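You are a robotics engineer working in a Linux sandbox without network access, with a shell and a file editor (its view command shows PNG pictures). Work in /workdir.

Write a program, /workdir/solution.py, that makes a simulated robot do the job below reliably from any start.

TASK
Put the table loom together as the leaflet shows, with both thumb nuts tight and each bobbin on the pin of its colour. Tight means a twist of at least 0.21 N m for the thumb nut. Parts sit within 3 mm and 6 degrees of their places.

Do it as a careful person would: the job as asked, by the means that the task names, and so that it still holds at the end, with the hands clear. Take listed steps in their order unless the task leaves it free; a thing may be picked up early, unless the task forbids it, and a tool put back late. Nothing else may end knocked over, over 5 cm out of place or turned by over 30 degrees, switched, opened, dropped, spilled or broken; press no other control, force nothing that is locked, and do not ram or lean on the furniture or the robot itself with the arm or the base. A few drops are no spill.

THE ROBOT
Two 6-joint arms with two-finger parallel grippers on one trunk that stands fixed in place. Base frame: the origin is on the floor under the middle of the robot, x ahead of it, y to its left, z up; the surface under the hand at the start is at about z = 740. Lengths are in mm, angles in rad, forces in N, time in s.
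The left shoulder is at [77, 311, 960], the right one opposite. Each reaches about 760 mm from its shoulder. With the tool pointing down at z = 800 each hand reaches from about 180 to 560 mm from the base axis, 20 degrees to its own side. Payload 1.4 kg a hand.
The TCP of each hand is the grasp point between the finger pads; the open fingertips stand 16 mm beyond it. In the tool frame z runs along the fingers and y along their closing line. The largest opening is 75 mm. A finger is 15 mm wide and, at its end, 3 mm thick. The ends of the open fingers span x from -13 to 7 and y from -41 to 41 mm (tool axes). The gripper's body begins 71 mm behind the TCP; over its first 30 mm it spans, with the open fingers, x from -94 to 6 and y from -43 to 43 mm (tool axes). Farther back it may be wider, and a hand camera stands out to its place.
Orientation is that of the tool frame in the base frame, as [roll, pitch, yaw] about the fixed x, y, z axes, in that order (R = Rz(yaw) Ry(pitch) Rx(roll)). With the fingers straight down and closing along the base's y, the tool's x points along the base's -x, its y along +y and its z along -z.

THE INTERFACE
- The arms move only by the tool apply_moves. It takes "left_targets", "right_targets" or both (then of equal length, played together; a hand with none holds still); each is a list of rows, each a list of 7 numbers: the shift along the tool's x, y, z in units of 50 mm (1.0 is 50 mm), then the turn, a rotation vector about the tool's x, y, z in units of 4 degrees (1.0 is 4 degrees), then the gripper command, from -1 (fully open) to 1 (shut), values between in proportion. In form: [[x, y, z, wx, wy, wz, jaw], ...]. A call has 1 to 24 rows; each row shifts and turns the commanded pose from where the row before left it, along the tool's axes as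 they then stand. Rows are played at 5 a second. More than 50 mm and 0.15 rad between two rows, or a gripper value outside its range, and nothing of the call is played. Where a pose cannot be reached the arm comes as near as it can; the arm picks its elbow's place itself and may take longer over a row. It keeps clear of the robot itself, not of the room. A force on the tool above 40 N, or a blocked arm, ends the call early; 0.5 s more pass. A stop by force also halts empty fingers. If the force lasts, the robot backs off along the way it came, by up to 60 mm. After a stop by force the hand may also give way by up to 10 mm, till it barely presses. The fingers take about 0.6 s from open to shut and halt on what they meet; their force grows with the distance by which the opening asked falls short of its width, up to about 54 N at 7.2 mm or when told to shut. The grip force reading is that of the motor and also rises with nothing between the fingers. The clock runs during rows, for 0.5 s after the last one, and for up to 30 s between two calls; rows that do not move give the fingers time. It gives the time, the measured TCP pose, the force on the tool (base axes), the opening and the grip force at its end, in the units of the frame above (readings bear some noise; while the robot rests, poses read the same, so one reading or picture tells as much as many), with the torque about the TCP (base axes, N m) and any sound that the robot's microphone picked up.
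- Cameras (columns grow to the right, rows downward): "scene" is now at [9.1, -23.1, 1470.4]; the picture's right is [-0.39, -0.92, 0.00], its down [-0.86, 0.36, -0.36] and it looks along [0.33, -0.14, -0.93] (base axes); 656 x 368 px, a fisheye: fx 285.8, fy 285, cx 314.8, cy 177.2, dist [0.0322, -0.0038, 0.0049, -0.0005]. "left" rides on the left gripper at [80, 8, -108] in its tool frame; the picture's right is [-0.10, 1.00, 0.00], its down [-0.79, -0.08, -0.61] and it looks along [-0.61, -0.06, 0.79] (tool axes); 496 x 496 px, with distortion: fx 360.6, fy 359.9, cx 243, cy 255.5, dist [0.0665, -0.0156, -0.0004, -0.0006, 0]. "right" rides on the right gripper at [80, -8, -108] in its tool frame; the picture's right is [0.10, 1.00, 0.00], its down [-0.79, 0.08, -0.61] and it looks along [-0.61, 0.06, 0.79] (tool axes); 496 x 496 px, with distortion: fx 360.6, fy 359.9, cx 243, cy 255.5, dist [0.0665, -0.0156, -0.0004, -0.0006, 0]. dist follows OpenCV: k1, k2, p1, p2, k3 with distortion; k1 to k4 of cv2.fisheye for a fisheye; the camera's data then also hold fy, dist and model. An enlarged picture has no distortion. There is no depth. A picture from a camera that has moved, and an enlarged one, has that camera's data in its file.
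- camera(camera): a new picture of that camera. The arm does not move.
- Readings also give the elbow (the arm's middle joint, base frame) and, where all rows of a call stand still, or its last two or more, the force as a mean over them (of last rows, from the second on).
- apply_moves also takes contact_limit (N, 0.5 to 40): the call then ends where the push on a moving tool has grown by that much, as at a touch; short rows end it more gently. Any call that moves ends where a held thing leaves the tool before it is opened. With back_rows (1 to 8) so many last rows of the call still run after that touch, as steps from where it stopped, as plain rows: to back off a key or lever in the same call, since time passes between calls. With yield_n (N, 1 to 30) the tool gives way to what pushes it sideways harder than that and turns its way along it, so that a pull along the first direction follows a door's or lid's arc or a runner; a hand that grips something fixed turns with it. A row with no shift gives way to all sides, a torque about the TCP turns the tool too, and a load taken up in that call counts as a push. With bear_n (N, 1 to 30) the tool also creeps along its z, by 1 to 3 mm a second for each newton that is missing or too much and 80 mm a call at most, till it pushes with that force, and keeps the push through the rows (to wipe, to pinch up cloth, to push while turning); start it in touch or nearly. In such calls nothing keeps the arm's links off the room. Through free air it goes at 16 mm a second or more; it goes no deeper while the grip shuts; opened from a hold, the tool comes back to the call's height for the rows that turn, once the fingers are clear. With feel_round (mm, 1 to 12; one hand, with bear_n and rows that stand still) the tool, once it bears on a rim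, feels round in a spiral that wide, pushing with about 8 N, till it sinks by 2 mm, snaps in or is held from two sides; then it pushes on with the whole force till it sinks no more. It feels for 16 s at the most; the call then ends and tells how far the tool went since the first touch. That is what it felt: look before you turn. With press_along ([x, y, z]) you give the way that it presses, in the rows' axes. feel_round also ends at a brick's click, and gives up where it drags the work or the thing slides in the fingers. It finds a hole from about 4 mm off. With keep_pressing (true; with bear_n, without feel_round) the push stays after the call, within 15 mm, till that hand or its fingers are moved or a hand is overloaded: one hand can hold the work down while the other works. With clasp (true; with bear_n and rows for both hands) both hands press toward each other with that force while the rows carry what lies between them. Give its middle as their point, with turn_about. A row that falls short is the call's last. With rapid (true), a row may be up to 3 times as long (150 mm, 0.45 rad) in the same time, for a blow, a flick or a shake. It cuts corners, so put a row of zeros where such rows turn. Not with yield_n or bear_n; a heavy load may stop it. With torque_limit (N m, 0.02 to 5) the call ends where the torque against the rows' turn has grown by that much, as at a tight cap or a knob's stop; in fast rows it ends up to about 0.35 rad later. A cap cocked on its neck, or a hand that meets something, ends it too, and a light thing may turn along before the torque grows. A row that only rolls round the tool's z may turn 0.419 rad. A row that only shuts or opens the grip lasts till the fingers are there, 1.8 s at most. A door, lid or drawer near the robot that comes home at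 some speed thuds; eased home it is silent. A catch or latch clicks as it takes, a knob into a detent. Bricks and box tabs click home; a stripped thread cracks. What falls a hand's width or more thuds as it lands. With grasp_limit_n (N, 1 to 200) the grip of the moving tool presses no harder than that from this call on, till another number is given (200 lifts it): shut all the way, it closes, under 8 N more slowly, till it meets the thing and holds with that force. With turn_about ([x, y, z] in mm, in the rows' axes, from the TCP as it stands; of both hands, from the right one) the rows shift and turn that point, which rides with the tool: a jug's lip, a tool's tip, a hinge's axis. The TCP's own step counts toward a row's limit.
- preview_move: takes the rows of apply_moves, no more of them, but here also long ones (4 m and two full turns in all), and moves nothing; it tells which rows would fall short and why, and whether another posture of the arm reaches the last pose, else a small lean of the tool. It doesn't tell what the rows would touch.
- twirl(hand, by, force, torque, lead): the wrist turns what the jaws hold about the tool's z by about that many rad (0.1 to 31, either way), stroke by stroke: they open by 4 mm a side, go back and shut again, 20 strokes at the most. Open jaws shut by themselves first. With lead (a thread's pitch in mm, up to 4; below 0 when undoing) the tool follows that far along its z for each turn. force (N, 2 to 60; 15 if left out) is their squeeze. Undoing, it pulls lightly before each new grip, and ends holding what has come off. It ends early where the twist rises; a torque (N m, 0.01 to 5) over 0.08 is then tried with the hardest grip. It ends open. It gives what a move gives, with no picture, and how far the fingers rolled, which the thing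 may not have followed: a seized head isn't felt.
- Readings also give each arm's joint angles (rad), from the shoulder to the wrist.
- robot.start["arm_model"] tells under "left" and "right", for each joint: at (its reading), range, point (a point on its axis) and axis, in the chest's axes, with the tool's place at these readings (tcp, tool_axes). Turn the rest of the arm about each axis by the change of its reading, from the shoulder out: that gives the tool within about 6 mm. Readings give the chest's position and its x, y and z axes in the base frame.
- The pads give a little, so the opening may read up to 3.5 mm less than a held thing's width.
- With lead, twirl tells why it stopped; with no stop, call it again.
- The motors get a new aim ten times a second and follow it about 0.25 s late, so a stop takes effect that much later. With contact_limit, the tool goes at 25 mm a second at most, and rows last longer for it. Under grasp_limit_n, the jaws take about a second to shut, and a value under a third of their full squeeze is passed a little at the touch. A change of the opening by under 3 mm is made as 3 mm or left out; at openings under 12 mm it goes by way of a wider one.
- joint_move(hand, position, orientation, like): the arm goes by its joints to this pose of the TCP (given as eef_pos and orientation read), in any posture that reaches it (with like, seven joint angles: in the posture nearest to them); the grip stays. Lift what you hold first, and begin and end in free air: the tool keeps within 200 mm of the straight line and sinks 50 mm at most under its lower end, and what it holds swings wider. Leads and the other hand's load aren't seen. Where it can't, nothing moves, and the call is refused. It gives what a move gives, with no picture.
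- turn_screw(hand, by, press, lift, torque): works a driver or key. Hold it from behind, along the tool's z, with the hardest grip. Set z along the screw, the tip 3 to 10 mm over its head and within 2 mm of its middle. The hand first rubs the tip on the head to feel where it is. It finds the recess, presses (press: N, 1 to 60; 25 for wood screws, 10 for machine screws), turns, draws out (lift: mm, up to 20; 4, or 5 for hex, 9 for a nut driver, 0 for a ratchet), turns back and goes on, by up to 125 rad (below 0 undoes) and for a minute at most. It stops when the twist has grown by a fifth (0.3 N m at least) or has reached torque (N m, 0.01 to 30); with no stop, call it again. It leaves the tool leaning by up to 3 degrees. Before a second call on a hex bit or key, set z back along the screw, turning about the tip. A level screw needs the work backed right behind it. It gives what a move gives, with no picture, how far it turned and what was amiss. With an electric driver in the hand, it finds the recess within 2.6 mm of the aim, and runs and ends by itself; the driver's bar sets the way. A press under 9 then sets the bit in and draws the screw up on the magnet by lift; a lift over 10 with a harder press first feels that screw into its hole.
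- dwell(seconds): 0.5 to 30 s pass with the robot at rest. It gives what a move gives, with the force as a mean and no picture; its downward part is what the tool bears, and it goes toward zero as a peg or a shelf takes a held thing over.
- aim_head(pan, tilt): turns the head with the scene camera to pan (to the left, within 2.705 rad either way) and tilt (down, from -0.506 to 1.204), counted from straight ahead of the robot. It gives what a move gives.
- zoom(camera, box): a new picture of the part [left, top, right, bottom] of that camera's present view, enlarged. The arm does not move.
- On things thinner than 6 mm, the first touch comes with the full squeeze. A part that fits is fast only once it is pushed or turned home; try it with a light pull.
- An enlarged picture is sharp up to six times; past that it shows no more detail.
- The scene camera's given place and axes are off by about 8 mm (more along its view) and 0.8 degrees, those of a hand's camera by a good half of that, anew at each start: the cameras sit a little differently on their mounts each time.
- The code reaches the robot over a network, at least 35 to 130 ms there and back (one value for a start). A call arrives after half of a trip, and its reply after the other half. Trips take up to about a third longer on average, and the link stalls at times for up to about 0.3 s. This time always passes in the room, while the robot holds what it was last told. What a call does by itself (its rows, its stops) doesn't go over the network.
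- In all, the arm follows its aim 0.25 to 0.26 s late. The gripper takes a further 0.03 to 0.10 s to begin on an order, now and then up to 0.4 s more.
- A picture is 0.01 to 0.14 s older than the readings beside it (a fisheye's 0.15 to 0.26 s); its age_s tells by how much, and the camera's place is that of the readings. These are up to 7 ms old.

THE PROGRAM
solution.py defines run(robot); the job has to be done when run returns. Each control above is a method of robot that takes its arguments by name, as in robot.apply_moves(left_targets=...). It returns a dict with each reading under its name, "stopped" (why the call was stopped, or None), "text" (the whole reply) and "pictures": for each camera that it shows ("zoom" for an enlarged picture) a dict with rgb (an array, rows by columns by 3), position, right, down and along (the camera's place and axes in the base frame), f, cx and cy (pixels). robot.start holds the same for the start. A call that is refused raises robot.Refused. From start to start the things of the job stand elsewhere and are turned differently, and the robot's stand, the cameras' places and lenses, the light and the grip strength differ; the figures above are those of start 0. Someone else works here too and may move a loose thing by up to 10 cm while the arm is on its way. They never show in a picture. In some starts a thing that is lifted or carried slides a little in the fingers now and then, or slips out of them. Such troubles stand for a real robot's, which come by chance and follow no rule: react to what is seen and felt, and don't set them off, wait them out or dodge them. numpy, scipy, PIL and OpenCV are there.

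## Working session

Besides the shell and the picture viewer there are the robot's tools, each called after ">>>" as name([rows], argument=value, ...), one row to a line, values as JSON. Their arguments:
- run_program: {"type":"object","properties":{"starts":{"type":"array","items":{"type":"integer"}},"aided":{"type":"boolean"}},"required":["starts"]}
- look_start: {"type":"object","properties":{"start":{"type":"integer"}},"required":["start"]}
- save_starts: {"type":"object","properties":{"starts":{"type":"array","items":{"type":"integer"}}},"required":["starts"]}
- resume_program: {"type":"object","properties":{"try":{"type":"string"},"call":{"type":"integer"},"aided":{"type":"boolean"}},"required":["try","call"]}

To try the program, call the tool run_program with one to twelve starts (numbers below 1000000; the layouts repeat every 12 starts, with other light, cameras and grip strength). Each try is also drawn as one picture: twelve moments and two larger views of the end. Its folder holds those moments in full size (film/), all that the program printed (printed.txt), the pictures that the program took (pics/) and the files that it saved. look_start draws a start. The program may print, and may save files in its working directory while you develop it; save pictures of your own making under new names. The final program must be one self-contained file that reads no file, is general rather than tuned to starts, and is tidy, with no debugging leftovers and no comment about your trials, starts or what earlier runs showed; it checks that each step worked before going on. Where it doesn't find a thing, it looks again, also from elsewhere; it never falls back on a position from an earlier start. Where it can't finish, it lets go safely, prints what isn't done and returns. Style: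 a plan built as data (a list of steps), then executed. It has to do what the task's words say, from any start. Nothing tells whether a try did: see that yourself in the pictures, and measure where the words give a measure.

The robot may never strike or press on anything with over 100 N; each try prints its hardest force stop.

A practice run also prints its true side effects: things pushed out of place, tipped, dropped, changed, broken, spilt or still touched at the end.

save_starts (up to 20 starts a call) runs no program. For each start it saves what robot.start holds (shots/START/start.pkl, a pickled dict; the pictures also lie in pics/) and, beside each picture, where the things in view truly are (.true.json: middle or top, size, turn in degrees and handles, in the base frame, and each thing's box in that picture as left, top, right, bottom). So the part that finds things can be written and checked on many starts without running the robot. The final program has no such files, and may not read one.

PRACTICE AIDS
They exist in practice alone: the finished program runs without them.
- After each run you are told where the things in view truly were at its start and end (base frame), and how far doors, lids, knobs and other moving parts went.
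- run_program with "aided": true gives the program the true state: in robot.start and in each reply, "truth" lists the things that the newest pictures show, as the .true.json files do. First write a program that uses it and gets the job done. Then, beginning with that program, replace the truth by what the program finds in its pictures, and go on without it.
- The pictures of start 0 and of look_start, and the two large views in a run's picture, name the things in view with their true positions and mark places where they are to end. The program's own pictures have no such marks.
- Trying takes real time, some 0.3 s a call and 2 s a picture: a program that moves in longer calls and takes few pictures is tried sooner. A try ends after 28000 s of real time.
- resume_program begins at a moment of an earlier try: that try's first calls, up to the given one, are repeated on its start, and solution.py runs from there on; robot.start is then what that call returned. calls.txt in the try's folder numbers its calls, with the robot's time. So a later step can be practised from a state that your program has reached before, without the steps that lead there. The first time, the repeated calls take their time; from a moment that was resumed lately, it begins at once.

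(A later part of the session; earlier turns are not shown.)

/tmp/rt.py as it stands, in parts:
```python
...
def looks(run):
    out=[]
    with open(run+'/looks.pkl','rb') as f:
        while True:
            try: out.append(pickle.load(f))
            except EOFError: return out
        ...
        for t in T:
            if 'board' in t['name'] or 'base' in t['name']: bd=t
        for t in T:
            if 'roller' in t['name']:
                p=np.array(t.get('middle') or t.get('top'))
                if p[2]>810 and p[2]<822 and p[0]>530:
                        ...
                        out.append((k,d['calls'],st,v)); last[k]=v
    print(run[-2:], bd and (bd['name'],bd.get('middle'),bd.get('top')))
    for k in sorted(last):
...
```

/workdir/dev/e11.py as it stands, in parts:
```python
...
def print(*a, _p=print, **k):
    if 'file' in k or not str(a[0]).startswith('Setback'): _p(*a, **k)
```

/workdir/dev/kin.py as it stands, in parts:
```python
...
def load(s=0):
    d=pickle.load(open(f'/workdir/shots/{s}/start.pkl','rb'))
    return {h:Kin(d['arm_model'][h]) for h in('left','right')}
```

```bash
cd /workdir && tail -8 dev/hooks.py; python3 - <<'EOF'
import pickle
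f=open('/workdir/runs/031_start54/looks.pkl','rb')
L=[]
while True:
    try: L.append(pickle.load(f))
    except EOFError: break
for t in L[-5]['truth']: print(t)
EOF
```

```text
        if R.keep: pickle.dump(R.log, open('log.pkl', 'wb'))
def truth_of(b, part):
    """truth minus estimate, of the part's middle"""
    ts = [t for t in b.robot.last.get('truth') or [] if part.name in t['name']]
    if not ts: return ''
    t = min(ts, key=lambda t: np.linalg.norm(np.array(t['centre']) - part.middle))
    bo = [np.array(x['centre']) - b.board.middle for x in b.robot.last.get('truth') if 'board' in x['name']]
    return f"truth-est {np.array(t['centre']) - part.middle - (bo[0] if bo else 0)}{'' if bo else '*'} tilt {t.get('tilt')}"
{'name': 'loom side', 'centre': [611.0, 105.0, 801.0], 'size': [16.0, 170.0, 106.0], 'yaw': -90.0, 'tilt': 0, 'foot_top_z': [748.0, 854.0]}
{'name': 'top rail', 'centre': [612.0, 105.0, 838.0], 'size': [18.0, 170.0, 12.0], 'yaw': -90.0, 'tilt': 0, 'foot_top_z': [832.0, 844.0]}
{'name': 'loom side', 'centre': [611.0, -45.0, 801.0], 'size': [16.0, 170.0, 106.0], 'yaw': -90.0, 'tilt': 0, 'foot_top_z': [748.0, 854.0]}
{'name': 'top rail', 'centre': [611.0, -46.0, 838.0], 'size': [18.0, 170.0, 12.0], 'yaw': -90.0, 'tilt': 0, 'foot_top_z': [832.0, 844.0]}
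{'name': 'kilim roller', 'centre': [551.0, 29.0, 818.0], 'size': [198.0, 32.0, 32.0], 'yaw': -90.0, 'tilt': 9, 'foot_top_z': [799.0, 836.0]}
{'name': 'warp roller', 'centre': [671.0, 27.0, 818.0], 'size': [198.0, 32.0, 32.0], 'yaw': -90.0, 'tilt': 27, 'foot_top_z': [796.0, 839.0]}
{'name': 'slatted heddle', 'centre': [611.0, 30.0, 807.0], 'size': [120.0, 10.0, 118.0], 'yaw': -90.0, 'tilt': 0, 'foot_top_z': [748.0, 866.0]}
{'name': 'weaving comb', 'centre': [477.0, -324.0, 812.0], 'size': [44.0, 20.0, 92.0], 'yaw': -1.0, 'tilt': 1, 'foot_top_z': [766.0, 859.0]}
{'name': 'red bobbin', 'centre': [486.0, 109.0, 784.0], 'size': [28.0, 28.0, 45.0], 'yaw': -67.0, 'tilt': 0, 'foot_top_z': [762.0, 807.0]}
{'name': 'blue bobbin', 'centre': [486.0, 67.0, 784.0], 'size': [28.0, 28.0, 45.0], 'yaw': -146.0, 'tilt': 0, 'foot_top_z': [762.0, 807.0]}
{'name': 'yellow bobbin', 'centre': [485.0, 24.0, 784.0], 'size': [28.0, 28.0, 45.0], 'yaw': -61.0, 'tilt': 0, 'foot_top_z': [762.0, 807.0]}
{'name': 'thumb nut', 'centre': [611.0, -45.0, 851.0], 'size': [29.0, 29.0, 15.0], 'yaw': 143.0, 'tilt': 0, 'foot_top_z': [844.0, 859.0]}
{'name': 'thumb nut', 'centre': [611.0, 105.0, 851.0], 'size': [29.0, 29.0, 15.0], 'yaw': 36.0, 'tilt': 0, 'foot_top_z': [844.0, 859.0]}
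{'name': 'red yarn tray', 'centre': [551.0, -235.0, 747.0], 'size': [260.0, 250.0, 14.0], 'yaw': -91.0, 'tilt': 0, 'foot_top_z': [740.0, 754.0]}
{'name': 'orange napkin', 'centre': [619.0, -467.0, 758.0], 'corners': [[483.0, -453.0, 741.0], [699.0, -525.0, 755.0], [725.0, -491.0, 766.0], [545.0, -378.0, 747.0]], 'top_z': 791.0, 'own_corners': [[628.0, -448.0, 741.0], [721.0, -492.0, 741.0], [531.0, -457.0, 780.0], [483.0, -453.0, 741.0]], 'lies_open': 0.22}
{'name': 'red frame tray', 'centre': [560.0, 295.0, 747.0], 'size': [260.0, 250.0, 14.0], 'yaw': -90.0, 'tilt': 0, 'foot_top_z': [740.0, 754.0]}
```

```bash
cd /workdir && sed -i "s/t.get('middle') or t.get('top')/t['centre']/; s/bd.get('middle'),bd.get('top')/bd['centre']/; s/if 'board' in t\['name'\] or 'base' in t\['name'\]/if 'board' in t['name']/" /tmp/rt.py && python3 /tmp/rt.py 031 | cut -c1-700
```

```text
48 ('loom board', [585.0, -70.0, 766.0])
   kilim roller 220fkr:549,-70 257frr:550,-70 261frr:549,-71 335frn:549,-70 370trn:549,-71 377trn:550,-72 426trn:550,-71 433trn:550,-72 458trn:550,-71 541tln:550,-70 562tln:550,-71 611tln:550,-70 626tln:550,-71 640tln:550,-70
   warp roller 182fwr:670,-70 187fwr:669,-70 257frr:670,-70 261frr:669,-71 298flr:669,-70 363trn:669,-71 370trn:669,-72 377trn:670,-72 398trn:670,-73 405trn:669,-72 412trn:669,-73 419trn:669,-72 426trn:670,-72 433trn:669,-72 458trn:669,-69 468trn:669,-70 548tln:669,-71 555tln:669,-70 562tln:669,-71 576tln:669,-72 590tln:669,-71 597tln:669,-72 604tln:669,-71 626tln:670,-71
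49 ('loom board', [585.0, -70.0, 766.0])
   kilim roller 254fkr:549,-70 405trn:549,-71 419trn:549,-72 473trn:550,-72 493trn:550,-71 589tln:550,-70 596tln:550,-69 610tln:550,-68 638tln:551,-68 645tln:550,-68 665tln:550,-69 675tln:551,-68 693tln:550,-68
   warp roller 216fwr:669,-69 221fwr:670,-69 405trn:670,-71 426trn:670,-72 440trn:669,-72 447trn:670,-72 454trn:669,-72 503trn:670,-72 540fln:670,-71 545fln:670,-72 575tln:669,-72 582tln:669,-71 589tln:670,-70 603tln:669,-69 624tln:669,-68 638tln:670,-68 650tln:669,-69 665tln:670,-69 693tln:670,-68
50 ('loom board', [585.0, -70.0, 766.0])
   kilim roller 237fkr:549,-70 444trn:550,-70 451trn:550,-71 493trn:551,-72 585tln:551,-71 599tln:551,-70 606tln:551,-69 627tln:551,-68 641tln:551,-69 648tln:551,-68 655tln:551,-69 660tln:551,-68 670tln:551,-69
   warp roller 199fwr:670,-70 204fwr:669,-70 430trn:669,-71 437trn:669,-72 451trn:670,-72 493trn:670,-73 500trn:671,-72 505trn:671,-73 515trn:671,-72 592tln:671,-71 599tln:671,-70 606tln:671,-69 613tln:670,-68 634tln:671,-68 641tln:671,-69 648tln:670,-68 670tln:670,-69 686tln:671,-69 782frb:670,-69
51 ('loom board', [585.0, 30.0, 766.0])
   kilim roller 254fkr:550,30 400trn:550,29 407trn:550,28 442trn:551,28 471trn:551,29 538fln:550,29 543fln:550,30 573tln:551,29 580tln:550,29 587tln:551,29 594tln:550,29 601tln:551,29 615tln:551,28 636tln:551,29 642tln:551,28 644tln:551,29 650tln:551,28 709tln:550,28
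   warp roller 216fwr:670,31 393trn:670,30 400trn:670,29 407trn:670,28 471trn:670,29 601tln:670,28 615tln:670,29 622tln:670,28 629tln:670,29 692tln:670,28 709tln:670,29
52 ('loom board', [585.0, -120.0, 766.0])
   kilim roller 217fkr:549,-120 222fkr:549,-120 356trn:549,-121 363trn:550,-120 384trn:549,-120 391trn:549,-121 398trn:550,-120 412trn:550,-121 459trn:550,-122 530tln:550,-121 544tln:550,-120 565tln:550,-119 596tln:549,-118 606tln:549,-119 616tln:550,-119 628tln:550,-118 638tln:550,-119 649tln:550,-120 676tln:550,-122
   warp roller 179fwr:669,-121 356trn:669,-122 363trn:670,-122 384trn:669,-122 391trn:669,-123 405trn:670,-123 449trn:670,-122 530tln:670,-121 537tln:669,-121 544tln:669,-120 565tln:669,-119 572tln:669,-118 579tln:669,-119 586tln:670,-119 591tln:669,-119 596tln:669,-118 616tln:670,-119 628tln:669,-119 638tln:669,-120 676tln:670,-119 691tln:670,-120
53 ('loom board', [584.0, -120.0, 766.0])
   kilim roller 236fkr:548,-120 277frr:549,-120 326flr:549,-119 421trn:549,-120 442trn:549,-121 449trn:550,-121 463trn:549,-122 470trn:550,-122 511trn:550,-121 521trn:550,-122 650tln:550,-121 664tln:550,-119 678tln:550,-118 685tln:550,-119 692tln:550,-118 699tln:550,-119 720tln:550,-118 727tln:550,-119 746tln:550,-118 770tln:550,-119 794tln:550,-120
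   warp roller 194fwr:669,-121 277frr:669,-120 343flr:669,-119 421trn:669,-120 435trn:669,-121 456trn:669,-122 477trn:669,-123 491trn:670,-123 511trn:670,-122 540trn:670,-123 643tln:670,-122 650tln:669,-122 657tln:669,-121 664tln:669,-120 671tln:669,-119 727tln:669,-120 734tln:669,-119 770tln:670,-119 782tln:669,-119
54 ('loom board', [586.0, 30.0, 766.0])
   kilim roller 223fkr:550,31 228fkr:549,30 346frn:549,31 378trn:549,30 385trn:550,28 406trn:550,29 413trn:550,28 420trn:550,29 427trn:550,28 434trn:550,29 439trn:550,28 474trn:550,30 531fln:551,30 589tln:551,31 610tln:551,29 624tln:551,30 638tln:551,29 645tln:551,30 664tln:551,31 679tln:551,29 689tln:551,30 721tln:551,29
   warp roller 185fwr:670,29 190fwr:669,29 378trn:669,30 385trn:670,28 406trn:670,29 413trn:670,28 420trn:670,29 427trn:670,28 434trn:670,29 439trn:670,28 474trn:670,29 569tln:671,29 575tln:671,30 589tln:671,31 596tln:671,32 602tln:671,31 610tln:671,30 624tln:670,31 631tln:671,31 645tln:670,31 652tln:670,30 659tln:670,31 664tln:671,32 669tln:670,31 679tln:671,30 689tln:671,31 699tln:671,32 709tln:672,28 721tln:671,28 736tln:671,27
55 ('loom board', [585.0, -70.0, 766.0])
   kilim roller 315fkr:549,-70 403flr:548,-70 500trn:549,-71 507trn:549,-72 535trn:549,-71 542trn:549,-72 556trn:550,-72 561trn:550,-71 571trn:550,-72 581trn:549,-72 591trn:550,-71 639fln:550,-72 711tln:550,-71 752tln:550,-72 762tln:550,-71 809fyb:549,-72
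   warp roller 232fwr:669,-73 275fwr:669,-71 280fwr:670,-71 483trn:669,-71 500trn:669,-72 507trn:670,-72 542trn:670,-73 561trn:670,-72 571trn:670,-73 581trn:669,-73 591trn:669,-72 634fln:670,-72 639fln:670,-73 669tln:669,-72 676tln:669,-73 683tln:669,-72 690tln:669,-73 697tln:669,-72 732tln:670,-72 737tln:669,-72 778tln:670,-72 809fyb:669,-72
56 ('loom board', [585.0, -70.0, 766.0])
   kilim roller 218fkr:550,-70 223fkr:549,-70 255frr:550,-70 292flr:549,-70 357trn:549,-71 364trn:550,-71 385trn:550,-72 450trn:551,-72 506fln:550,-72 534tln:551,-71 541tln:550,-71 548tln:551,-70 555tln:550,-70 576tln:551,-69 583tln:550,-69 590tln:551,-70 597tln:550,-69 604tln:550,-68 616tln:550,-69 636tln:551,-69
   warp roller 180fwr:670,-70 260frr:669,-70 357trn:669,-71 378trn:670,-72 385trn:670,-73 392trn:670,-72 399trn:670,-73 413trn:670,-72 420trn:670,-73 430trn:670,-72 541tln:670,-71 548tln:670,-70 583tln:670,-69 590tln:670,-70 597tln:670,-69 604tln:670,-68 616tln:670,-69 626tln:670,-68 636tln:671,-69
57 ('loom board', [585.0, 30.0, 766.0])
   kilim roller 213fkr:549,31 365trn:549,30 372trn:549,29 379trn:549,28 407trn:550,29 414trn:549,28 435trn:550,28 440trn:550,29 471trn:550,28 488trn:549,28 547tln:549,29 561tln:550,29 596tln:550,28 603tln:550,29 647tln:550,28
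   warp roller 175fwr:669,30 180fwr:670,30 365trn:670,29 372trn:670,28 450trn:670,29 460trn:670,30 471trn:670,29 488trn:669,30 524fln:670,30 554tln:670,31 561tln:669,32 568tln:670,31 584tln:669,30 596tln:669,29 617tln:670,29 637tln:670,30 647tln:670,29
58 ('loom board', [585.0, -20.0, 766.0])
   kilim roller 228fkr:549,-21 277frr:550,-21 314flr:549,-21 381trn:550,-21 395trn:550,-22 430trn:550,-21 437trn:550,-22 444trn:551,-22 451trn:551,-21 456trn:551,-22 471trn:550,-22 586tln:550,-21 595tln:551,-21 607tln:550,-21 614tln:551,-22 621tln:550,-21 635tln:551,-21 668tln:550,-21 683tln:551,-21 693tln:550,-21 709tln:551,-21
   warp roller 186fwr:669,-20 191fwr:670,-20 277frr:670,-21 381trn:670,-22 409trn:671,-22 423trn:670,-22 451trn:670,-21 456trn:670,-22 461trn:670,-21 471trn:670,-22 501trn:670,-21 528fln:670,-22 553tln:670,-21 586tln:669,-20 595tln:670,-19 607tln:669,-19 614tln:670,-20 621tln:669,-20 628tln:670,-19 635tln:670,-20 644tln:670,-21 668tln:669,-21 683tln:670,-21
59 ('loom board', [585.0, -70.0, 766.0])
   kilim roller 224fkr:549,-70 363trn:549,-72 377trn:549,-73 384trn:549,-72 405trn:550,-73 459trn:550,-72 551tln:550,-71 572tln:550,-70 600tln:550,-71 605tln:551,-70
   warp roller 182fwr:669,-70 370trn:670,-71 377trn:670,-72 391trn:669,-72 398trn:670,-72 412trn:670,-73 459trn:669,-72 473trn:670,-72 544tln:670,-71 572tln:670,-70 579tln:670,-71 586tln:670,-70 600tln:670,-71 605tln:670,-70
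```

```bash
cd /workdir && cat src/30_vision.py src/35_search.py
```

```text
# ---------------------------------------------------------------------------
# Vision: fit the shapes' edges to the edges in pictures
# ---------------------------------------------------------------------------

class Node:
    """A frame in the world's tree: a thing, a hand or a camera."""

    def __init__(self, name, local, shape=None, parent=None, cov=None, margin=0.0):
        self.name, self.local, self.shape = name, local, shape
        self.parent, self.cov, self.margin = parent, cov, margin

    @property
    def world(self):
        return self.local if self.parent is None else self.parent.world @ self.local

    @property
    def at(self):
        return self.world[:3, 3]

    def rides_on(self, other):
        return self is other or (self.parent is not None and self.parent.rides_on(other))


class Thing(Node):
    """A thing on the table. Its anchor is the pose at which it was last measured."""

    def __init__(self, name, local, cov=None, parent=None):
        super().__init__(name, local, SHAPES[name], parent, cov)
        self.anchor = local
        self.colour = self.step = None
        self.tight = False

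    @property
    def kind(self):
        return KINDS.get((self.name, self.colour)) or KINDS[self.name]

    @property
    def middle(self):
        return apply(self.world, self.shape.middle)

    def put(self, local, parent):
        self.anchor, self.local, self.parent = local, local, parent

    def attach(self, parent):
        self.put(self.world if parent is None else inv(parent.world) @ self.world, parent)


class Picture:
    """An enlarged picture (it has no distortion) and the node of the camera that took it."""
    BINS = 8

    def __init__(self, data, camera):
        self.camera = camera
        self.rgb = np.asarray(data['rgb'])
        self.f, self.centre = data['f'], np.array([data['cx'], data['cy']])
        self.size = np.array(self.rgb.shape[1::-1])
        self.light = cv2.GaussianBlur(self.rgb.astype(np.float32) + 40, (0, 0), 0.7)
        self.distances, self.maps = None, {}

    def project(self, points):
        """Pixels and camera coordinates of points in the world."""
        c = apply(inv(self.camera.world), points)
        return self.centre + self.f * c[..., :2] / np.maximum(c[..., 2:], 1e-3), c

    def rays(self, pixels):
        flat_ = (np.asarray(pixels, float) - self.centre) / self.f
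        return unit(np.concatenate([flat_, np.ones_like(flat_[..., :1])], -1)) @ self.camera.world[:3, :3].T

    def inside(self, pixels, border=2):
        return ((pixels > border) & (pixels < self.size - 1 - border)).all(-1)

    def shows(self, node):
        c = apply(inv(self.camera.world), apply(node.world, node.shape.middle))
        edge = np.abs(self.centre + self.f * c[:2] / max(c[2], 1) - self.size / 2) - self.size / 2
        return c[2] > -node.shape.radius and (edge * max(c[2], 1) / self.f).max() < 1.3 * node.shape.radius

    def cut(self, node, margin):
        """The part of the picture round a thing."""
        pixels = self.project(apply(node.world, node.shape.corners))[0]
        low = np.clip(pixels.min(0) - margin, 0, self.size - 20).astype(int)
        high = np.clip(pixels.max(0) + margin, low + 20, self.size).astype(int)
        cx, cy = self.centre - low
        return Picture(dict(rgb=self.rgb[low[1]:high[1], low[0]:high[0]], f=self.f, cx=cx, cy=cy), self.camera)

    def sample(self, image, pixels):
        grid = pixels.astype(np.float32).reshape(len(pixels), -1, 2)
        return cv2.remap(image, grid, None, cv2.INTER_LINEAR, borderMode=cv2.BORDER_REPLICATE).reshape(
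            *pixels.shape[:-1], -1)

    def ridges(self):
        """The picture's edge pixels, and the directions across them."""
        smooth = cv2.GaussianBlur(np.log(self.light), (0, 0), 0.8)
        gx, gy = (cv2.Sobel(smooth, cv2.CV_32F, *d, scale=1000).astype(np.int16) for d in ((1, 0), (0, 1)))
        floor = max(96, 2.5 * np.median(np.hypot(gx[::3, ::3], gy[::3, ::3]).max(2)))
        ridge = cv2.Canny(gx, gy, floor, 2 * floor, L2gradient=True) > 0
        return ridge, np.angle(((gx[ridge] + 1j * gy[ridge]) ** 2).sum(1)) / 2

    def nearness(self, width):
        """For each direction of an edge, how near each pixel is to such an edge, in hundredths."""
        if self.distances is None:
            (ridge, angles), self.distances = self.ridges(), []
            for angle in np.arange(self.BINS) * np.pi / self.BINS:
                blank = np.ones(ridge.shape, np.uint8)
                blank[ridge] = np.abs(wrap(angles - angle, np.pi)) > 0.33
                self.distances.append(np.uint8((5 * cv2.distanceTransform(blank, cv2.DIST_L2, 3) + 0.5).clip(0, 255)))
        if width not in self.maps:
            bell = np.uint8(100.5 * np.exp(-0.5 * (np.arange(256) / 5 / width) ** 2))
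            nears = (cv2.LUT(distances, bell) for distances in self.distances)
            self.maps[width] = np.array([np.int8(near - np.float32(0.6) * cv2.blur(near, (int(20 + 6 * width),) * 2))
                                         for near in nears])
        return self.maps[width]


class Probes:
    """The visible edge points of one thing in one picture."""
    PIXEL_NOISE, SHAPE_NOISE = 0.9, 0.6

    def __init__(self, picture, node, blockers, pitch=5.0):
        self.picture, self.node = picture, node
        eye, world = picture.camera.at, node.world
        points, tangents, dark, weight = node.shape.outline(apply(inv(world), eye))
        there = apply(world, points)
        pixels, c = picture.project(there)
        ahead = picture.project(apply(world, points + tangents * Shape.SPACING))[0] - pixels
        length = np.linalg.norm(ahead, axis=1)
        keep = picture.inside(pixels, 4) & (c[:, 2] > 20) & (length * c[:, 2] > 0.12 * picture.f * Shape.SPACING)
        run = np.cumsum(np.minimum(length * keep, pitch)) // pitch
        keep &= np.diff(run, prepend=-1) > 0
        for other in blockers:
            if keep.any() and other is not node:
                back = inv(other.world)
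                keep[keep] = ~other.shape.hides(apply(back, eye), apply(back, there[keep]), other.margin - 0.3)
        if keep.any():
            keep[keep] = ~node.shape.hides(apply(inv(world), eye), points[keep], -0.3)
        self.points, self.weight = points[keep], weight[keep, 0]
        self.scale = picture.f / c[keep, 2]
        self.noise = np.hypot(self.PIXEL_NOISE, self.SHAPE_NOISE * self.scale)
        self.along = unit(ahead[keep])
        self.normal = self.along[:, ::-1] * (-1, 1)
        self.bins = np.round(np.arctan2(*self.normal.T[::-1]) / np.pi * Picture.BINS).astype(int) % Picture.BINS
        darker = picture.project(apply(world, points[keep] + dark[keep] * 0.1))[0] - pixels[keep]
        self.sign = -np.sign(np.round((darker * self.normal).sum(1), 6))
        self.peaks = self.strength = self.miss = None

    def __len__(self):
        return len(self.points)

    def pixels(self):
        return self.picture.project(apply(self.node.world, self.points))[0]

    def share(self, node):
        """1 if the points move with a node, -1 if the camera does, 0 if both or neither."""
        return int(self.node.rides_on(node)) - int(self.picture.camera.rides_on(node))

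    def slopes(self, free):
        """The points' pixels, and how they move with a nudge of each free node."""
        there = apply(self.node.world, self.points)
        pixels, c = self.picture.project(there)
        axes = self.picture.camera.world[:3, :3].T
        by_point = (axes[:2] - (c[:, :2] / c[:, 2:])[:, :, None] * axes[2]) * (self.picture.f / c[:, 2])[:, None, None]
        slopes = np.zeros((len(c), 2, 6 * len(free)))
        for i, node in enumerate(free):
            share = self.share(node)
            if share:
                frame = np.eye(3) if node.parent is None else node.parent.world[:3, :3]
                slopes[..., 6 * i:6 * i + 3] = share * by_point @ frame
                slopes[..., 6 * i + 3:6 * i + 6] = share * np.cross((there - node.at)[:, None], by_point) @ frame
        return pixels, slopes

    def measure(self, reach):
        """Find the picture's edges across each point, within reach pixels."""
        self.origin = self.pixels()
        steps = np.arange(-reach - 1, reach + 1.01, 0.5)
        grid = (self.origin[:, None, None] + steps[:, None, None] * self.normal[:, None, None]
                + np.arange(-2, 3)[:, None] * self.along[:, None, None])
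        strips = self.picture.sample(self.picture.light, grid).mean(2)
        change = (strips[:, 2:] - strips[:, :-2]) / strips.mean(1, keepdims=True)
        size = np.linalg.norm(change, axis=2)
        size[self.sign[:, None] * change.sum(2) < 0] *= 0.1
        left, mid, right = size[:, :-2], size[:, 1:-1], size[:, 2:]
        top = (mid >= left) & (mid > right) & (mid > 0.022) & (mid > 1.8 * np.quantile(size, 0.25, axis=1)[:, None])
        place = steps[2:-2] + 0.25 * (left - right) / np.minimum(left - 2 * mid + right, -1e-9)
        strength = np.where(top, mid, 0)
        order = np.argsort(-strength, axis=1)[:, :4]
        self.peaks = np.take_along_axis(np.where(top, place, 99), order, 1)
        self.strength = np.take_along_axis(strength, order, 1)

    def pull(self, pixels, width):
        """Each point's offset to its likeliest edge, and the trust in it."""
        offset = self.peaks - ((pixels - self.origin) * self.normal).sum(1)[:, None]
        merit = self.strength / (self.strength + 0.06) / (1 + (offset / width) ** 2) ** 2
        best = merit.argmax(1)[:, None]
        self.miss = np.take_along_axis(offset, best, 1)[:, 0]
        return self.miss, np.take_along_axis(merit, best, 1)[:, 0] * self.weight

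    @property
    def hits(self):
        return np.abs(self.miss) < 0.85 * self.noise


class Fit:
    """Moves the free nodes, held by their covariances, till the things' edges lie on those in the pictures.

    Landmarks count the less, the more pixels their own doubt makes.
    """

    def __init__(self, pictures, things, free, blockers, cov=None, landmarks=()):
        self.pictures, self.things, self.free, self.blockers = pictures, things, free, blockers
        self.landmarks = landmarks
        self.prior = [node.local for node in free]
        self.cov = block_diag(*(node.cov for node in free)) if cov is None else cov
        self.stiffness = np.linalg.inv(self.cov)
        self.probes, self.posterior = [], self.cov
        self.random = np.random.default_rng(0)

    def place(self, locals_):
        for node, local in zip(self.free, locals_):
            node.local = local

    def move(self, step):
        self.place([nudge(node.local, s) for node, s in zip(self.free, step.reshape(-1, 6))])

    def strain(self):
        return np.concatenate([gap(prior, node.local) for prior, node in zip(self.prior, self.free)])

    def probe(self, pitch=5.0):
        found = (Probes(p, node, self.blockers, pitch) for p in self.pictures for node in self.things)
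        self.probes = [p for p in found if len(p)]
        for p in self.probes:
            if p.node in self.landmarks:
                p.weight = p.weight / (1 + p.node.cov[0, 0] * (p.scale / 3) ** 2)

    def search(self, count, lead):
        """Draw poses of the leading nodes, narrow in on those near many edges, and return the best few."""
        self.probe(9.0)
        probes = [p for p in self.probes if any(map(p.share, self.free[:lead]))]
        if not probes:
            return [np.zeros(len(self.cov))]
        root = np.linalg.cholesky(self.cov)[:, :6 * lead]
        size, sets = root.shape[1], []
        for p in probes:
            kin = [each for each in probes if (each.node in self.free[:lead]) == (p.node in self.free[:lead])]
            thin = max(1, round(sum(map(len, kin)) / 200))
            pixels, slopes = p.slopes(self.free)
            sets.append((p.picture, pixels[::thin], slopes[::thin] @ root, p.bins[::thin], p.weight[::thin] * thin))
        moves = np.vstack([s[2].reshape(-1, size) for s in sets])
        gains, modes = np.linalg.eigh(moves.T @ moves / len(moves))
        gains = np.sqrt(np.maximum(gains, 1e-9))

        def score(draws, width):
            total = -0.7 * (draws ** 2).sum(1)
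            for picture, pixels, slopes, bins, weight in sets:
                at = (slopes.reshape(-1, size) @ draws.T).reshape(len(pixels), 2, -1) + pixels[..., None] + 0.5
                u, v = (at[:, k].astype(np.int32).clip(0, picture.size[k] - 1) for k in (0, 1))
                total += weight / 100 @ picture.nearness(width)[bins[:, None], v, u]
            return total

        def distinct(draws, scores, apart, most):
            chosen, open_ = [], np.ones(len(draws), bool)
            seen = draws @ modes * gains
            while open_.any() and len(chosen) < most:
                chosen.append(np.where(open_, scores, -np.inf).argmax())
                open_ &= np.linalg.norm(seen - seen[chosen[-1]], axis=1) > apart
            return draws[chosen]

        widths = [w for w in (12, 8, 5, 3.5, 2.5, 1.7, 1.2) if w < max(gains.max() / 2, 2.6)]
        draws = self.random.normal(size=(4000 if gains.max() > 6 else 1200, size)) * 1.2
        draws[0] = 0
        for width in widths + widths[-1:]:
            kept = distinct(draws, score(draws, width), 0.8 * width, 24)
            jitter = self.random.normal(size=(len(kept), 50, size)) * np.minimum(0.55, 0.55 * width / gains) @ modes.T
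            jitter *= self.random.uniform(0.2, 1.3, (len(kept), 50, 1))
            jitter[:, 0] = 0
            draws = (kept[:, None] + jitter).reshape(-1, size)
        return list(distinct(draws, score(draws, widths[-1]), 2.5, count) @ root.T)

    def refine(self, stages=((7, 2.5), (4, 1.2), (3, 0.7))):
        for reach, width in stages:
            self.probe()
            for p in self.probes:
                p.measure(reach)
            for _ in range(4):
                normal, pull = self.stiffness.copy(), -self.stiffness @ self.strain()
                self.merit = -0.5 * self.strain() @ self.stiffness @ self.strain()
                for p in self.probes:
                    pixels, slopes = p.slopes(self.free)
                    rows = np.einsum('nk,nkj->nj', p.normal, slopes)
                    offset, trust = p.pull(pixels, width)
                    normal += rows.T @ (rows * (trust / p.noise ** 2)[:, None])
                    pull += rows.T @ (offset * trust / p.noise ** 2)
                    self.merit += trust.sum()
                self.move(np.linalg.solve(normal, pull))
        self.posterior = np.linalg.inv(normal)
        return self.merit

    def run(self, count=3, lead=1):
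        tried = []
        for step in self.search(count, lead):
            self.place(self.prior)
            self.move(step)
            tried.append((self.refine(((6, 2.0), (3, 1.0))), [node.local for node in self.free]))
        self.place(max(tried, key=lambda t: t[0])[1])
        self.refine(((4, 1.0), (3, 0.7)))
        return self

    def support(self, *nodes):
        """The share of some things' visible edge points that lie on an edge, and their number."""
        own = [p for p in self.probes if p.node in nodes]
        total = sum(p.weight.sum() for p in own)
        return (sum(p.weight @ p.hits for p in own) / total if total else 0.0), total

    def grade(self, node, probes):
        """The support among some probes for a free node: the mean of that in all and that in its weakest way of moving."""
        i = 6 * self.free.index(node)
        due = seen = self.stiffness[i:i + 6, i:i + 6]
        for p in probes:
            rows = np.einsum('nk,nkj->nj', p.normal, p.slopes([node])[1]) * (np.sqrt(p.weight) / p.noise)[:, None]
            due, seen = due + rows.T @ rows, seen + rows[p.hits].T @ rows[p.hits]
        share = (5 + sum(p.weight @ p.hits for p in probes)) / (8 + sum(p.weight.sum() for p in probes))
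        return (share + np.linalg.eigvals(np.linalg.solve(due, seen)).real.min()) / 2

    def cov_of(self, node):
        i = 6 * self.free.index(node)
        return self.posterior[i:i + 6, i:i + 6]


# ---------------------------------------------------------------------------
# Searching a picture for a thing whose place is not known
# ---------------------------------------------------------------------------

WORKPLACE = ((240.0, 740.0), (-560.0, 560.0))
COLOURS = {'red': (170, 35, 35), 'yellow': (215, 165, 40), 'blue': (35, 60, 140), 'white': (220, 210, 190)}


def floor_under(spots, things):
    """The height of the table, a tray or the board at each of some places (x, y)."""
    heights = np.full(len(spots), TABLE_Z)
    for thing in things:
        if thing.name in FLOORS:
            own = apply(inv(thing.world), np.c_[spots, heights])[:, :2]
            heights[(np.abs(own) < thing.shape.high[:2]).all(1)] = TABLE_Z + FLOORS[thing.name]
    return heights


def resting(shape, roll):
    """The pose in which a shape, rolled about its x by some degrees, lies on a floor with its middle over the origin."""
    r = rot(EX * roll * DEG)
    return pose(np.r_[-(r @ shape.middle)[:2], -(shape.corners @ r[2]).min()], r)


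def grounded(part, things):
    """A part's pose; if it nearly lies on a floor, with its nearly level axes made level and set down there."""
    place = part.world
    for i in (0, 1, 2, 0, 1):
        axis = place[:3, i]
        if abs(axis[2]) < np.sin(6 * DEG):
            place = turned(place, part.middle, np.cross(axis, unit(axis * (1, 1, 0))))
    drop = apply(place, part.shape.corners)[:, 2].min() - floor_under(part.middle[None, :2], things)[0]
    return raised(place, -drop) if abs(drop) < 2.5 else part.world


def colour_of(picture, thing, blockers):
    """The name of the colour that most of a thing's painted points show; None if too few are in sight."""
    points = apply(thing.world, np.reshape(thing.shape.paint, (-1, 3)))
    for other in blockers:
        back = inv(other.world)
        points = points[~other.shape.hides(apply(back, picture.camera.at), apply(back, points), other.margin - 0.3)]
    pixels = picture.project(points)[0]
    pixels = pixels[picture.inside(pixels)]
    if len(pixels) < 4:
        return None
    misses = np.log(picture.sample(picture.rgb, pixels) + 15.0)[:, None] - np.log(np.add(list(COLOURS.values()), 15))
    return list(COLOURS)[np.bincount(misses.std(2).argmin(1)).argmax()]


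def find_trays(picture):
    """The poses of the two dark red trays."""
    step, half = 2.5, SHAPES['tray'].high[:2]
    xs, ys = (np.arange(low - 60, high + 60, step) for low, high in WORKPLACE)
    spots = np.stack(np.meshgrid(xs, ys, [TABLE_Z + 8]), -1)[:, :, 0]
    red = np.float32(np.log(picture.sample(picture.light, picture.project(spots)[0])) @ (1, -2, 1) > 0.25)
    cells = np.stack(np.meshgrid(*[np.arange(-76, 77) * step] * 2), -1)
    yaws, scores, found = np.arange(-45, 45) * DEG, np.zeros((90, *red.shape), np.float32), []
    for i, yaw in enumerate(yaws):
        outside = (np.abs(cells @ rot(EZ * yaw)[:2, :2]) - half).max(-1)
        kernel = np.where(outside < 0, 1 + 2 * (outside > -8), -3.0 * (outside < 8))
        scores[i] = cv2.filter2D(red, -1, kernel / kernel.clip(0).sum(), borderType=cv2.BORDER_CONSTANT)
    while len(found) < 2 and scores.max() > 0.25:
        i, v, u = np.unravel_index(scores.argmax(), scores.shape)
        found.append(flat(xs[u], ys[v], TABLE_Z, yaws[i]))
        scores[:, np.linalg.norm(spots - spots[v, u], axis=-1) < 240] = 0
    return found


def unexplained(picture, things):
    """A mask of the pixels that no known part covers."""
    mask = np.ones(picture.size[::-1], np.uint8)
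    for thing in things:
        if thing.name not in FLOORS:
            for corners in thing.shape.pieces:
                pixels, c = picture.project(apply(thing.world, corners))
                if c[:, 2].min() > 20:
                    cv2.fillConvexPoly(mask, cv2.convexHull(np.int32(pixels.clip(-1e4, 1e4))), 0)
    return cv2.erode(mask, np.ones((5, 5), np.uint8))


def scan(picture, name, roll, things, count):
    """The likeliest poses of a thing that lies in one way anywhere on the workplace."""
    shape, period = SHAPES[name], LIES[name][roll] * DEG
    rest = resting(shape, roll)
    step = np.clip(shape.radius / 17, 2.5, 9)
    spots = np.stack(np.meshgrid(*(np.arange(*ends, step) for ends in WORKPLACE)), -1).reshape(-1, 2)
    spots = np.c_[spots, floor_under(spots, things)]
    pixels, c = picture.project(spots)
    seen = picture.inside(pixels) & (c[:, 2] > 100)
    spots, scale = spots[seen], picture.f / np.median(c[seen, 2])
    near = picture.nearness(round(0.55 * step * scale)) * np.int8(unexplained(picture, things))
    reach = np.linalg.norm(apply(rest, shape.corners)[:, :2], axis=1).max()
    yaws = np.linspace(0, period, 1 + int(period * reach / step), endpoint=False)
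    scores = np.zeros((len(yaws), len(spots)), np.float32)
    cells = np.unique((spots[:, :2] - spots[:, :2].min(0)) // 190, axis=0, return_inverse=True)[1].ravel()
    for cell in (np.flatnonzero(cells == i) for i in range(cells.max() + 1)):
        centre = spots[cell].mean(0)
        shifts = np.float32((spots[cell] - centre) @ picture.camera.world[:3, :3]).T
        for i, yaw in enumerate(yaws):
            p = Probes(picture, Node('', flat(*centre, yaw) @ rest, shape), [], scale * max(3, shape.radius / 8))
            c = np.float32(picture.project(apply(p.node.world, p.points))[1]).T[:, :, None] + shifts[:, None]
            u, v = ((c[k] / c[2] * picture.f + float(picture.centre[k] + 0.5)).astype(np.int32)
                    .clip(0, picture.size[k] - 1) for k in (0, 1))
            scores[i, cell] = p.weight @ near[p.bins[:, None], v, u] / np.sqrt(p.weight.sum() + 5)
    found = []
    for _ in range(count):
        i, j = np.unravel_index(scores.argmax(), scores.shape)
        found.append(flat(*spots[j], yaws[i]) @ rest)
        alike = np.abs(wrap(yaws - yaws[i], period + 1e-9)) * reach < 4 * step
        scores[np.ix_(alike, np.linalg.norm(spots - spots[j], axis=1) < 3 * step)] = 0
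    return found
```

```bash
cd /workdir && cat src/65_survey.py src/20_shape.py; grep -n "def finger_points" -B2 -A22 src/40_kinematics.py; grep -n "def finger_shape" -A22 src/*.py | head -60
```

```text
# ---------------------------------------------------------------------------
# Surveying the table, with both hands standing aside
# ---------------------------------------------------------------------------

class Surveyor:
    FOUND, ASTRAY, STEADY = spread((4, 4, 1), (0.3, 0.3, 3)), spread(7, 9), spread(1, 0.1)
    BOARD = spread((0.3, 0.3, 0.01), (0.01, 0.01, 0.1))

    def __init__(self, bench):
        self.bench = bench

    def count(self, name):
        return sum(thing.name == name for thing in self.bench.things)

    def missing(self):
        return [name for name, count in STOCK.items() if self.count(name) < count]

    def overlaps(self, part):
        points = apply(part.world, part.shape.corners * 0.6 + part.shape.middle * 0.4)
        points = np.linspace(points, part.middle, 4).reshape(-1, 3)
        return clearance(np.pad(points, ((0, 0), (0, 1))), self.bench.obstacles(part)) < -1.5

    def guesses(self, view, name, rolls):
        """Things of a name that a picture seems to show, with their support, the best first."""
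        found = []
        for roll in rolls:
            for place in scan(view, name, roll, self.bench.things, 8):
                thing = Thing(name, place, self.FOUND)
                fit = Fit([view.cut(thing, 40)], [thing], [thing], self.bench.blockers()).run(count=2)
                share, count = fit.support(thing)
                found.append((share * count / (count + 3), thing))
        return sorted(found, key=lambda pair: -pair[0])

    def find_board(self, view):
        """Find the board anywhere; returns the covariance of its pose and the head's."""
        bench = self.bench
        tried, head = [], bench.head.local
        for place in scan(view, 'board', 0, [], 3):
            board = Thing('board', place, spread((30, 30, 0.1), (0.02, 0.02, 3)))
            fit = Fit([view.cut(board, 40)], [board], [board, bench.head], bench.blockers()).run(lead=2)
            tried.append((fit.support(board)[0], board.local, bench.head.local, fit.posterior))
            bench.head.local = head
        support, place, head, cov = max(tried, key=lambda each: each[0])
        log(f'  board {support:.2f} at', place[:3, 3])  #DEV
        if support < (0.4 if bench.board else 0.7):
            raise Setback('the board is not seen')
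        bench.head.local = head
        bench.board = bench.board or Thing('board', place, self.BOARD)
        bench.board.put(place, None)
        bench.things.append(bench.board)
        return cov

    def find_head_mount(self, cov):
        """Measure where the head's camera sits, and with it the board's place, by turning the head both ways."""
        bench, board = self.bench, self.bench.board
        for pan in (0.4, -0.4):
            bench.turn_head(pan, 0.55)
            picture = Picture(bench.glance(board.middle), bench.head)
            fit = Fit([picture], [board], [board, bench.head], bench.blockers(), cov).run(lead=2)
            show(fit, f'head mount {fit.support(board)[0]:.2f} {dg(gap(np.eye(4), bench.head.local))} board {board.at} {heading(board.world) / DEG:.2f}')  #DEV
            if fit.support(board)[0] > 0.6:
                cov = fit.posterior
            else:
                fit.place(fit.prior)
        bench.turn_head()
        bench.head.cov, board.anchor = self.STEADY, board.local

    def find_trays(self, view):
        trays = [Thing('tray', place, RESTING) for place in find_trays(view)]
        self.bench.things = [thing for thing in self.bench.things if thing.name != 'tray'] + trays

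    def settle(self, view):
        """Fit the head's camera and all things to a picture; returns those that it does not show at their places."""
        bench = self.bench
        fit = Fit([view], bench.things, [bench.head] + bench.things, bench.blockers())
        fit.refine()
        show(fit, 'survey ' + ' '.join(f'{t.name[:3]} {fit.support(t)[0]:.2f}' for t in bench.things if t.name != 'tray') + f' head {dg(fit.strain()[:6])}')  #DEV
        return [thing for thing in bench.things
                if fit.support(thing)[1] > 8 and fit.support(thing)[0] < (0.45 if thing.step else 0.58)]

    def take_stock(self, view):
        """Find everything for the first time, standing as it was laid out."""
        bench = self.bench
        Fit([view.cut(bench.board, 40)], [bench.board], [bench.head], bench.blockers()).run()
        self.find_trays(view)
        bench.fences = [Thing('leaflet', bench.board.local)]
        for y in PIN_YS:
            disc = Thing('disc', flat(PIN_X, y, BOARD_TOP), parent=bench.board)
            bench.pins[f'{colour_of(view, disc, bench.blockers())} pin'] = disc
        for name, count in STOCK.items():
            for support, part in self.guesses(view, name, [0]):
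                if support > 0.66 and self.count(name) < count and not self.overlaps(part):
                    bench.things.append(part)
                    part.colour = colour_of(view, part, bench.blockers())
        self.settle(view)
        for thing in bench.things:
            thing.anchor, thing.cov = thing.local, self.BOARD if thing is bench.board else at_rest(thing)

    def check_stock(self, view):
        """Give up the things that are no longer where they were."""
        bench = self.bench
        for thing in bench.things:
            thing.local = thing.anchor
        gone = self.settle(view)
        if bench.board in gone:
            bench.things.remove(bench.board)
            try:
                self.find_board(view)
            except Setback:
                bench.things.append(bench.board)
                raise
            gone = self.settle(view)
        self.find_trays(view)
        for part in gone:
            if part.name in STOCK:
                log('  gone:', part.name, part.colour, part.at)  #DEV
                bench.lose(part)

    def examine(self, view, part):
        """Measure a part's whole pose with all three cameras; returns its support."""
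        bench = self.bench
        pictures = [view.cut(part, 50)] + [bench.shoot(arm, part.middle, part.shape.radius + 45) for arm in bench.arms]
        part.cov = self.ASTRAY
        fit = Fit(pictures, [part], [part], bench.blockers()).run(count=5)
        share, count = fit.support(part)
        show(fit, f'examine {part.name} {share:.2f}/{count:.0f} at {part.middle} lean {lean_of(part.world) / DEG:.0f} moved {dg(fit.strain())} overlap {self.overlaps(part)} {truth_of(bench, part)}')  #DEV
        colours = (colour_of(picture, part, bench.blockers() + [part]) for picture in pictures)
        part.colour = next(filter(None, colours), part.colour)
        return 0.0 if self.overlaps(part) else share * count / (count + 6)

    def admit(self, part):
        """Take a part that is found again into the stock. If it has not moved, it keeps its role."""
        bench = self.bench
        part.cov = spread(1, 1)
        lost = [old for old in bench.lost if old.name == part.name]
        old = min(lost, key=lambda each: np.linalg.norm(each.middle - part.middle), default=None)
        if old:
            bench.lost.remove(old)
        if old and old.step and np.linalg.norm(old.middle - part.middle) < 5:
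            part = old
        else:
            part.local = grounded(part, bench.things)
        part.attach(part.parent)
        bench.things.append(part)

    def seek(self, views, name):
        """Find one more part of a name: near where one was, or else lying anywhere. False if there is none."""
        for old in self.bench.lost:
            part = Thing(name, old.world)
            if old.name == name and self.examine(views[0], part) > 0.55:
                self.admit(part)
                return True
        for view in views:
            guesses = [pair for pair in self.guesses(view, name, LIES[name]) if not self.overlaps(pair[1])]
            log('  guesses', [(round(s, 2), p.middle.round().tolist(), round(lean_of(p.world) / DEG)) for s, p in guesses[:4]])  #DEV
            tried = [(self.examine(views[0], part), part) for support, part in guesses[:4]
                     if support > max(0.35, guesses[0][0] - 0.2)]
            support, part = max(tried, key=lambda pair: pair[0], default=(0, None))
            if support > 0.5:
                self.admit(part)
                return True
        return False

    def survey(self):
        """Bring all poses up to date; returns the names of the parts that are not found."""
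        bench = self.bench
        if not bench.board:
            self.find_head_mount(self.find_board(bench.panorama()))
        views = [bench.panorama()]
        (self.check_stock if bench.pins else self.take_stock)(views[0])
        for arm in bench.arms:
            if not bench.look(arm):
                arm.calibration.forget()
                if not bench.look(arm):
                    raise Setback(f"the {arm.name} hand's camera does not find the table")
        if self.missing():
            views += [bench.shoot(arm) for arm in bench.arms]
        for name in self.missing():
            while name in self.missing() and self.seek(views, name):
                pass
        return self.missing()


# ---------------------------------------------------------------------------
# Shapes: edges to look for in pictures, and convex solids that hide and collide
# ---------------------------------------------------------------------------

class Shape:
    SPACING = 1.0

    def __init__(self):
        self.edges = []     # rows of: point, tangent, two face normals, way to the darker side, weight, rounding
        self.tubes = []     # rows of: point on the axis, axis, radius, slope, weight
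        self.solids = []    # rows of planes: normal, offset
        self.pieces = []    # the corners of each solid
        self.paint = []     # points that show its colour

    def line(self, a, b, n1, n2=None, dark=(0, 0, 0), weight=1.0, trim=1.0, rounding=0.0):
        a, b = np.array(a, float), np.array(b, float)
        length = np.linalg.norm(b - a)
        along = (b - a) / length
        trim = min(trim, length / 3)
        for s in np.linspace(trim, length - trim, max(1, round((length - 2 * trim) / self.SPACING) + 1)):
            self.edges.append([*(a + s * along), *along, *n1, *(n1 if n2 is None else n2), *dark, weight, rounding])

    def ring(self, centre, axis, radius, n1, n2=None, dark=0, weight=1.0):
        """A circle; its face normals are given as (outward, along the axis), its darker side as outward."""
        u = unit(np.cross(axis, EX if abs(axis[0]) < 0.9 else EY))
        v = np.cross(axis, u)
        n2 = n1 if n2 is None else n2
        for a in np.linspace(0, 2 * np.pi, round(2 * np.pi * radius / self.SPACING), endpoint=False):
            out = u * np.cos(a) + v * np.sin(a)
            self.edges.append([*(centre + radius * out), *np.cross(axis, out), *(n1[0] * out + n1[1] * axis),
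                               *(n2[0] * out + n2[1] * axis), *(dark * out), weight, 0])

    def band(self, axis, heights, radius):
        """Circles of points that show the colour."""
        out = unit(np.cross(axis, EY)) * radius
        self.paint += [h * axis + rot(axis * a) @ out for h in heights for a in np.arange(16) * np.pi / 8]

    def solid(self, points):
        points = np.array(points, float)
        planes = ConvexHull(points).equations
        planes = planes[np.unique(planes.round(4), axis=0, return_index=True)[1]]
        self.solids.append(planes)
        self.pieces.append(points)

    def block(self, xs, ys, zs):
        self.solid(list(itertools.product(xs, ys, zs)))

    def prism(self, outline, half, skip=(), rounding=0.9):
        """The edges of an anticlockwise outline in (x, z), drawn out from y = -half to half."""
        points = np.array([(x, 0, z) for x, z in outline], float)
        normals = unit(np.cross(np.roll(points, -1, 0) - points, -EY))
        for i, (a, b) in enumerate(zip(points, np.roll(points, -1, 0))):
            if i not in skip:
                for side in (-1, 1):
                    self.line(a + side * half * EY, b + side * half * EY, normals[i], side * EY, rounding=rounding)
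            if i not in skip and (i - 1) % len(points) not in skip:
                outer = normals[i - 1] @ (b - a) < 0
                self.line(a - half * EY, a + half * EY, normals[i - 1], normals[i], rounding=rounding * outer)

    def pocket(self, x, y, z, half_x, half_y):
        """The rim of a dark rectangular hole in a top face."""
        for side in (-1, 1):
            self.line((x - half_x, y + side * half_y, z), (x + half_x, y + side * half_y, z), EZ, dark=-side * EY)
            self.line((x + side * half_x, y - half_y, z), (x + side * half_x, y + half_y, z), EZ, dark=-side * EX)

    def lathe(self, origin, axis, profile, rings=(), bare=(), weight=1.0):
        """A turned part from (height, radius) pairs; rings names the corners that show as edges."""
        origin = np.array(origin, float)
        points = np.array([(profile[0][0], 0), *profile, (profile[-1][0], 0)], float)
        steps = np.diff(points, axis=0)
        normals = unit(steps * (1, -1))
        for i in rings:
            self.ring(origin + profile[i][0] * axis, axis, profile[i][1], normals[i], normals[i + 1], weight=weight)
        u = unit(np.cross(axis, EX if abs(axis[0]) < 0.9 else EY))
        round_ = [rot(axis * a) @ u for a in np.arange(12) * np.pi / 6]
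        for i, ((h0, r0), (h1, r1)) in enumerate(zip(profile, profile[1:])):
            if h1 - h0 < 0.5:
                continue
            self.solid([origin + h * axis + r * out for h, r in ((h0, r0), (h1, r1)) for out in round_])
            slope = (r1 - r0) / (h1 - h0)
            for h in np.arange(h0 + 0.7, h1 - 0.6, self.SPACING) if i not in bare else ():
                self.tubes.append([*(origin + h * axis), *axis, r0 + slope * (h - h0), slope, weight])

    def finish(self):
        self.edges = np.array(self.edges, float).reshape(-1, 17)
        self.tubes = np.array(self.tubes, float).reshape(-1, 9)
        most = max(len(s) for s in self.solids)
        self.solids = np.array([np.vstack([s, np.repeat(s[:1], most - len(s), 0)]) for s in self.solids])
        self.corners = np.vstack(self.pieces)
        self.low, self.high = self.corners.min(0), self.corners.max(0)
        self.middle = (self.low + self.high) / 2
        self.radius = np.linalg.norm(self.corners - self.middle, axis=1).max()
        return self

    def outline(self, eye):
        """Points, tangents, darker sides and weights of the edges that face an eye."""
        points, tangents, first, second, dark, weight, rounding = np.split(self.edges, [3, 6, 9, 12, 15, 16], axis=1)
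        sight = unit(eye - points)
        facing = np.array([(sight * first).sum(1), (sight * second).sum(1)])
        rim = unit(np.cross(tangents, sight))
        rim *= np.sign((rim * (first + second)).sum(1, keepdims=True))
        out = np.where(facing.min(0)[:, None] > 0.1, unit(first + second), rim)
        found = [np.hstack([points + rounding * (out - first - second), tangents, dark, weight])[facing.max(0) > 0.06]]
        if len(self.tubes):
            centre, axis, radius, slope, weight = np.split(self.tubes, [3, 6, 7, 8], axis=1)
            height = ((eye - centre) * axis).sum(1, keepdims=True)
            across = eye - centre - height * axis
            cos = (radius + slope * height) / np.maximum(np.linalg.norm(across, axis=1, keepdims=True), 1e-6)
            sin = np.sqrt(np.maximum(1 - cos ** 2, 0))
            for side in (-1, 1):
                out = cos * unit(across) + side * sin * np.cross(axis, unit(across))
                rows = np.hstack([centre + radius * out, unit(axis + slope * out), 0 * out, weight])
                found.append(rows[np.abs(cos[:, 0]) < 0.9])
        return np.split(np.vstack(found), [3, 6, 9], axis=1)

    def hides(self, eye, points, grow):
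        """Which points are hidden from an eye by the solids, grown by a margin."""
        rays = points - eye
        length = np.linalg.norm(rays, axis=1)
        nearest = np.clip(rays @ (self.middle - eye) / length ** 2, 0, 1)
        near = np.linalg.norm(eye + nearest[:, None] * rays - self.middle, axis=1) < self.radius + max(grow, 0)
        hidden = np.zeros(len(points), bool)
        if near.any():
            normals = self.solids[..., :3]
            start = (normals @ eye + self.solids[..., 3] - grow)[..., None]
            rate = normals @ rays[near].T
            rate[np.abs(rate) < 1e-9] = 1e-9
            cross = -start / rate
            enter = np.where(rate < 0, cross, 0).max(1).clip(0)
            leave = np.where(rate > 0, cross, 1).min(1).clip(max=1)
            hidden[near] = (enter < leave).any(0)
        return hidden

    def distance(self, points):
        """A lower bound of each point's distance from the solids; below zero inside."""
        return np.concatenate([(self.solids[..., :3] @ some.T + self.solids[..., 3:]).max(1).min(0)
                               for some in np.array_split(points, 1 + len(points) // 4000)])
42-
43-
44:def finger_points():
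45-    """Points on the surface of the finger on the +y side, with its pad in the plane y = 0."""
46-    points = []
47-    for z, far, inner, outer in ((FINGER_TIP, -6, 0, 2.6), (10, -10.5, 0, 3.6), (4, -15.5, 0, 4.7), (-3, -21.5, 0, 5.9),
48-                                 (-11, -28, 0.5, 7.4), (-20, -36, 1, 11), (-29, -43, 1.5, 15), (-38, -54, 2, 18.5),
49-                                 (-47, -72, 2.5, 22), (-54, -94, 3, 24), (-63, -94, 3, 25)):
50-        for x in np.linspace(far, FINGER_EDGE, 2 + int((FINGER_EDGE - far) // (7 if z > -30 else 12))):
51-            points += [(x, inner, z), (x, outer, z)]
52-    return np.array(points)
53-
54-
55-def palm_balls(side):
56-    """Balls (centre and radius) that cover the gripper's body, the camera and its stalk."""
57-    balls = [(x, y, -76, 12) for x in np.linspace(-84, -4, 6) for y in np.linspace(-46, 46, 7)
58-             if x in (-84, -4) or abs(y) == 46 or y == 0]
59-    balls += [(-44, 0, z, 31) for z in (-110, -135, -160, -185)]
60-    balls += [(x, side * 8 * (x + 44) / 134, -120, 7) for x in range(-10, 80, 9)]
61-    balls += [(88, side * 8, -118, 19)]
62-    return np.array(balls, float)
63-
64-
65-class Linkage:
66-    """One arm as its motors read it: a turret, three joints in one plane, a sideways wrist and a roll."""
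src/40_kinematics.py:12:def finger_shape(side):
src/40_kinematics.py-13-    """A finger, with its pad in the plane y = 0."""
src/40_kinematics.py-14-    s = Shape()
src/40_kinematics.py-15-    end, tip, knee, heel = ((FINGER_EDGE, side * y, z) for y, z in ((0, 15.5), (2.6, 15.5), (7.4, -11.2), (21.5, -45)))
src/40_kinematics.py-16-    pad = [(-5.9, 0, 15.5), (-27.2, side * 0.5, -10), (-42.3, side * 1.5, -28)]
src/40_kinematics.py-17-    s.line(tip, knee, EX, dark=-side * EY)
src/40_kinematics.py-18-    s.line(knee, heel, EX, dark=-side * EY)
src/40_kinematics.py-19-    s.line(end, tip, EX, dark=-EZ, weight=3, trim=0.7)
src/40_kinematics.py-20-    s.line(end, pad[0], -side * EY, dark=-EZ)
src/40_kinematics.py-21-    s.line(pad[0], pad[1], -side * EY, dark=EX, weight=0.5)
src/40_kinematics.py-22-    s.line(pad[1], pad[2], -side * EY, dark=EX, weight=0.5)
src/40_kinematics.py-23-    waist = (FINGER_EDGE, side * 0.6, -11.2)
src/40_kinematics.py-24-    s.solid([end, tip, knee, waist, *pad[:2], (-5.9, side * 2.6, 15.5), (-27.2, side * 5, -10)])
src/40_kinematics.py-25-    s.solid([knee, heel, waist, *pad[1:], (-42.3, side * 10, -28),
src/40_kinematics.py-26-             *itertools.product((FINGER_EDGE, -60), (side * 3, side * 25), (-62,))])
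src/40_kinematics.py-27-    return s.finish()
src/40_kinematics.py-28-
src/40_kinematics.py-29-
src/40_kinematics.py-30-def palm_shape():
src/40_kinematics.py-31-    s = Shape()
src/40_kinematics.py-32-    s.block((-94, 6), (-46, 46), (-88, -64))
src/40_kinematics.py-33-    s.block((0, 12), (-60, 60), (-88, -57))
src/40_kinematics.py-34-    s.lathe((-44, 0, 0), EZ, [(-200, 30), (-88, 30)], bare=(0,))
```

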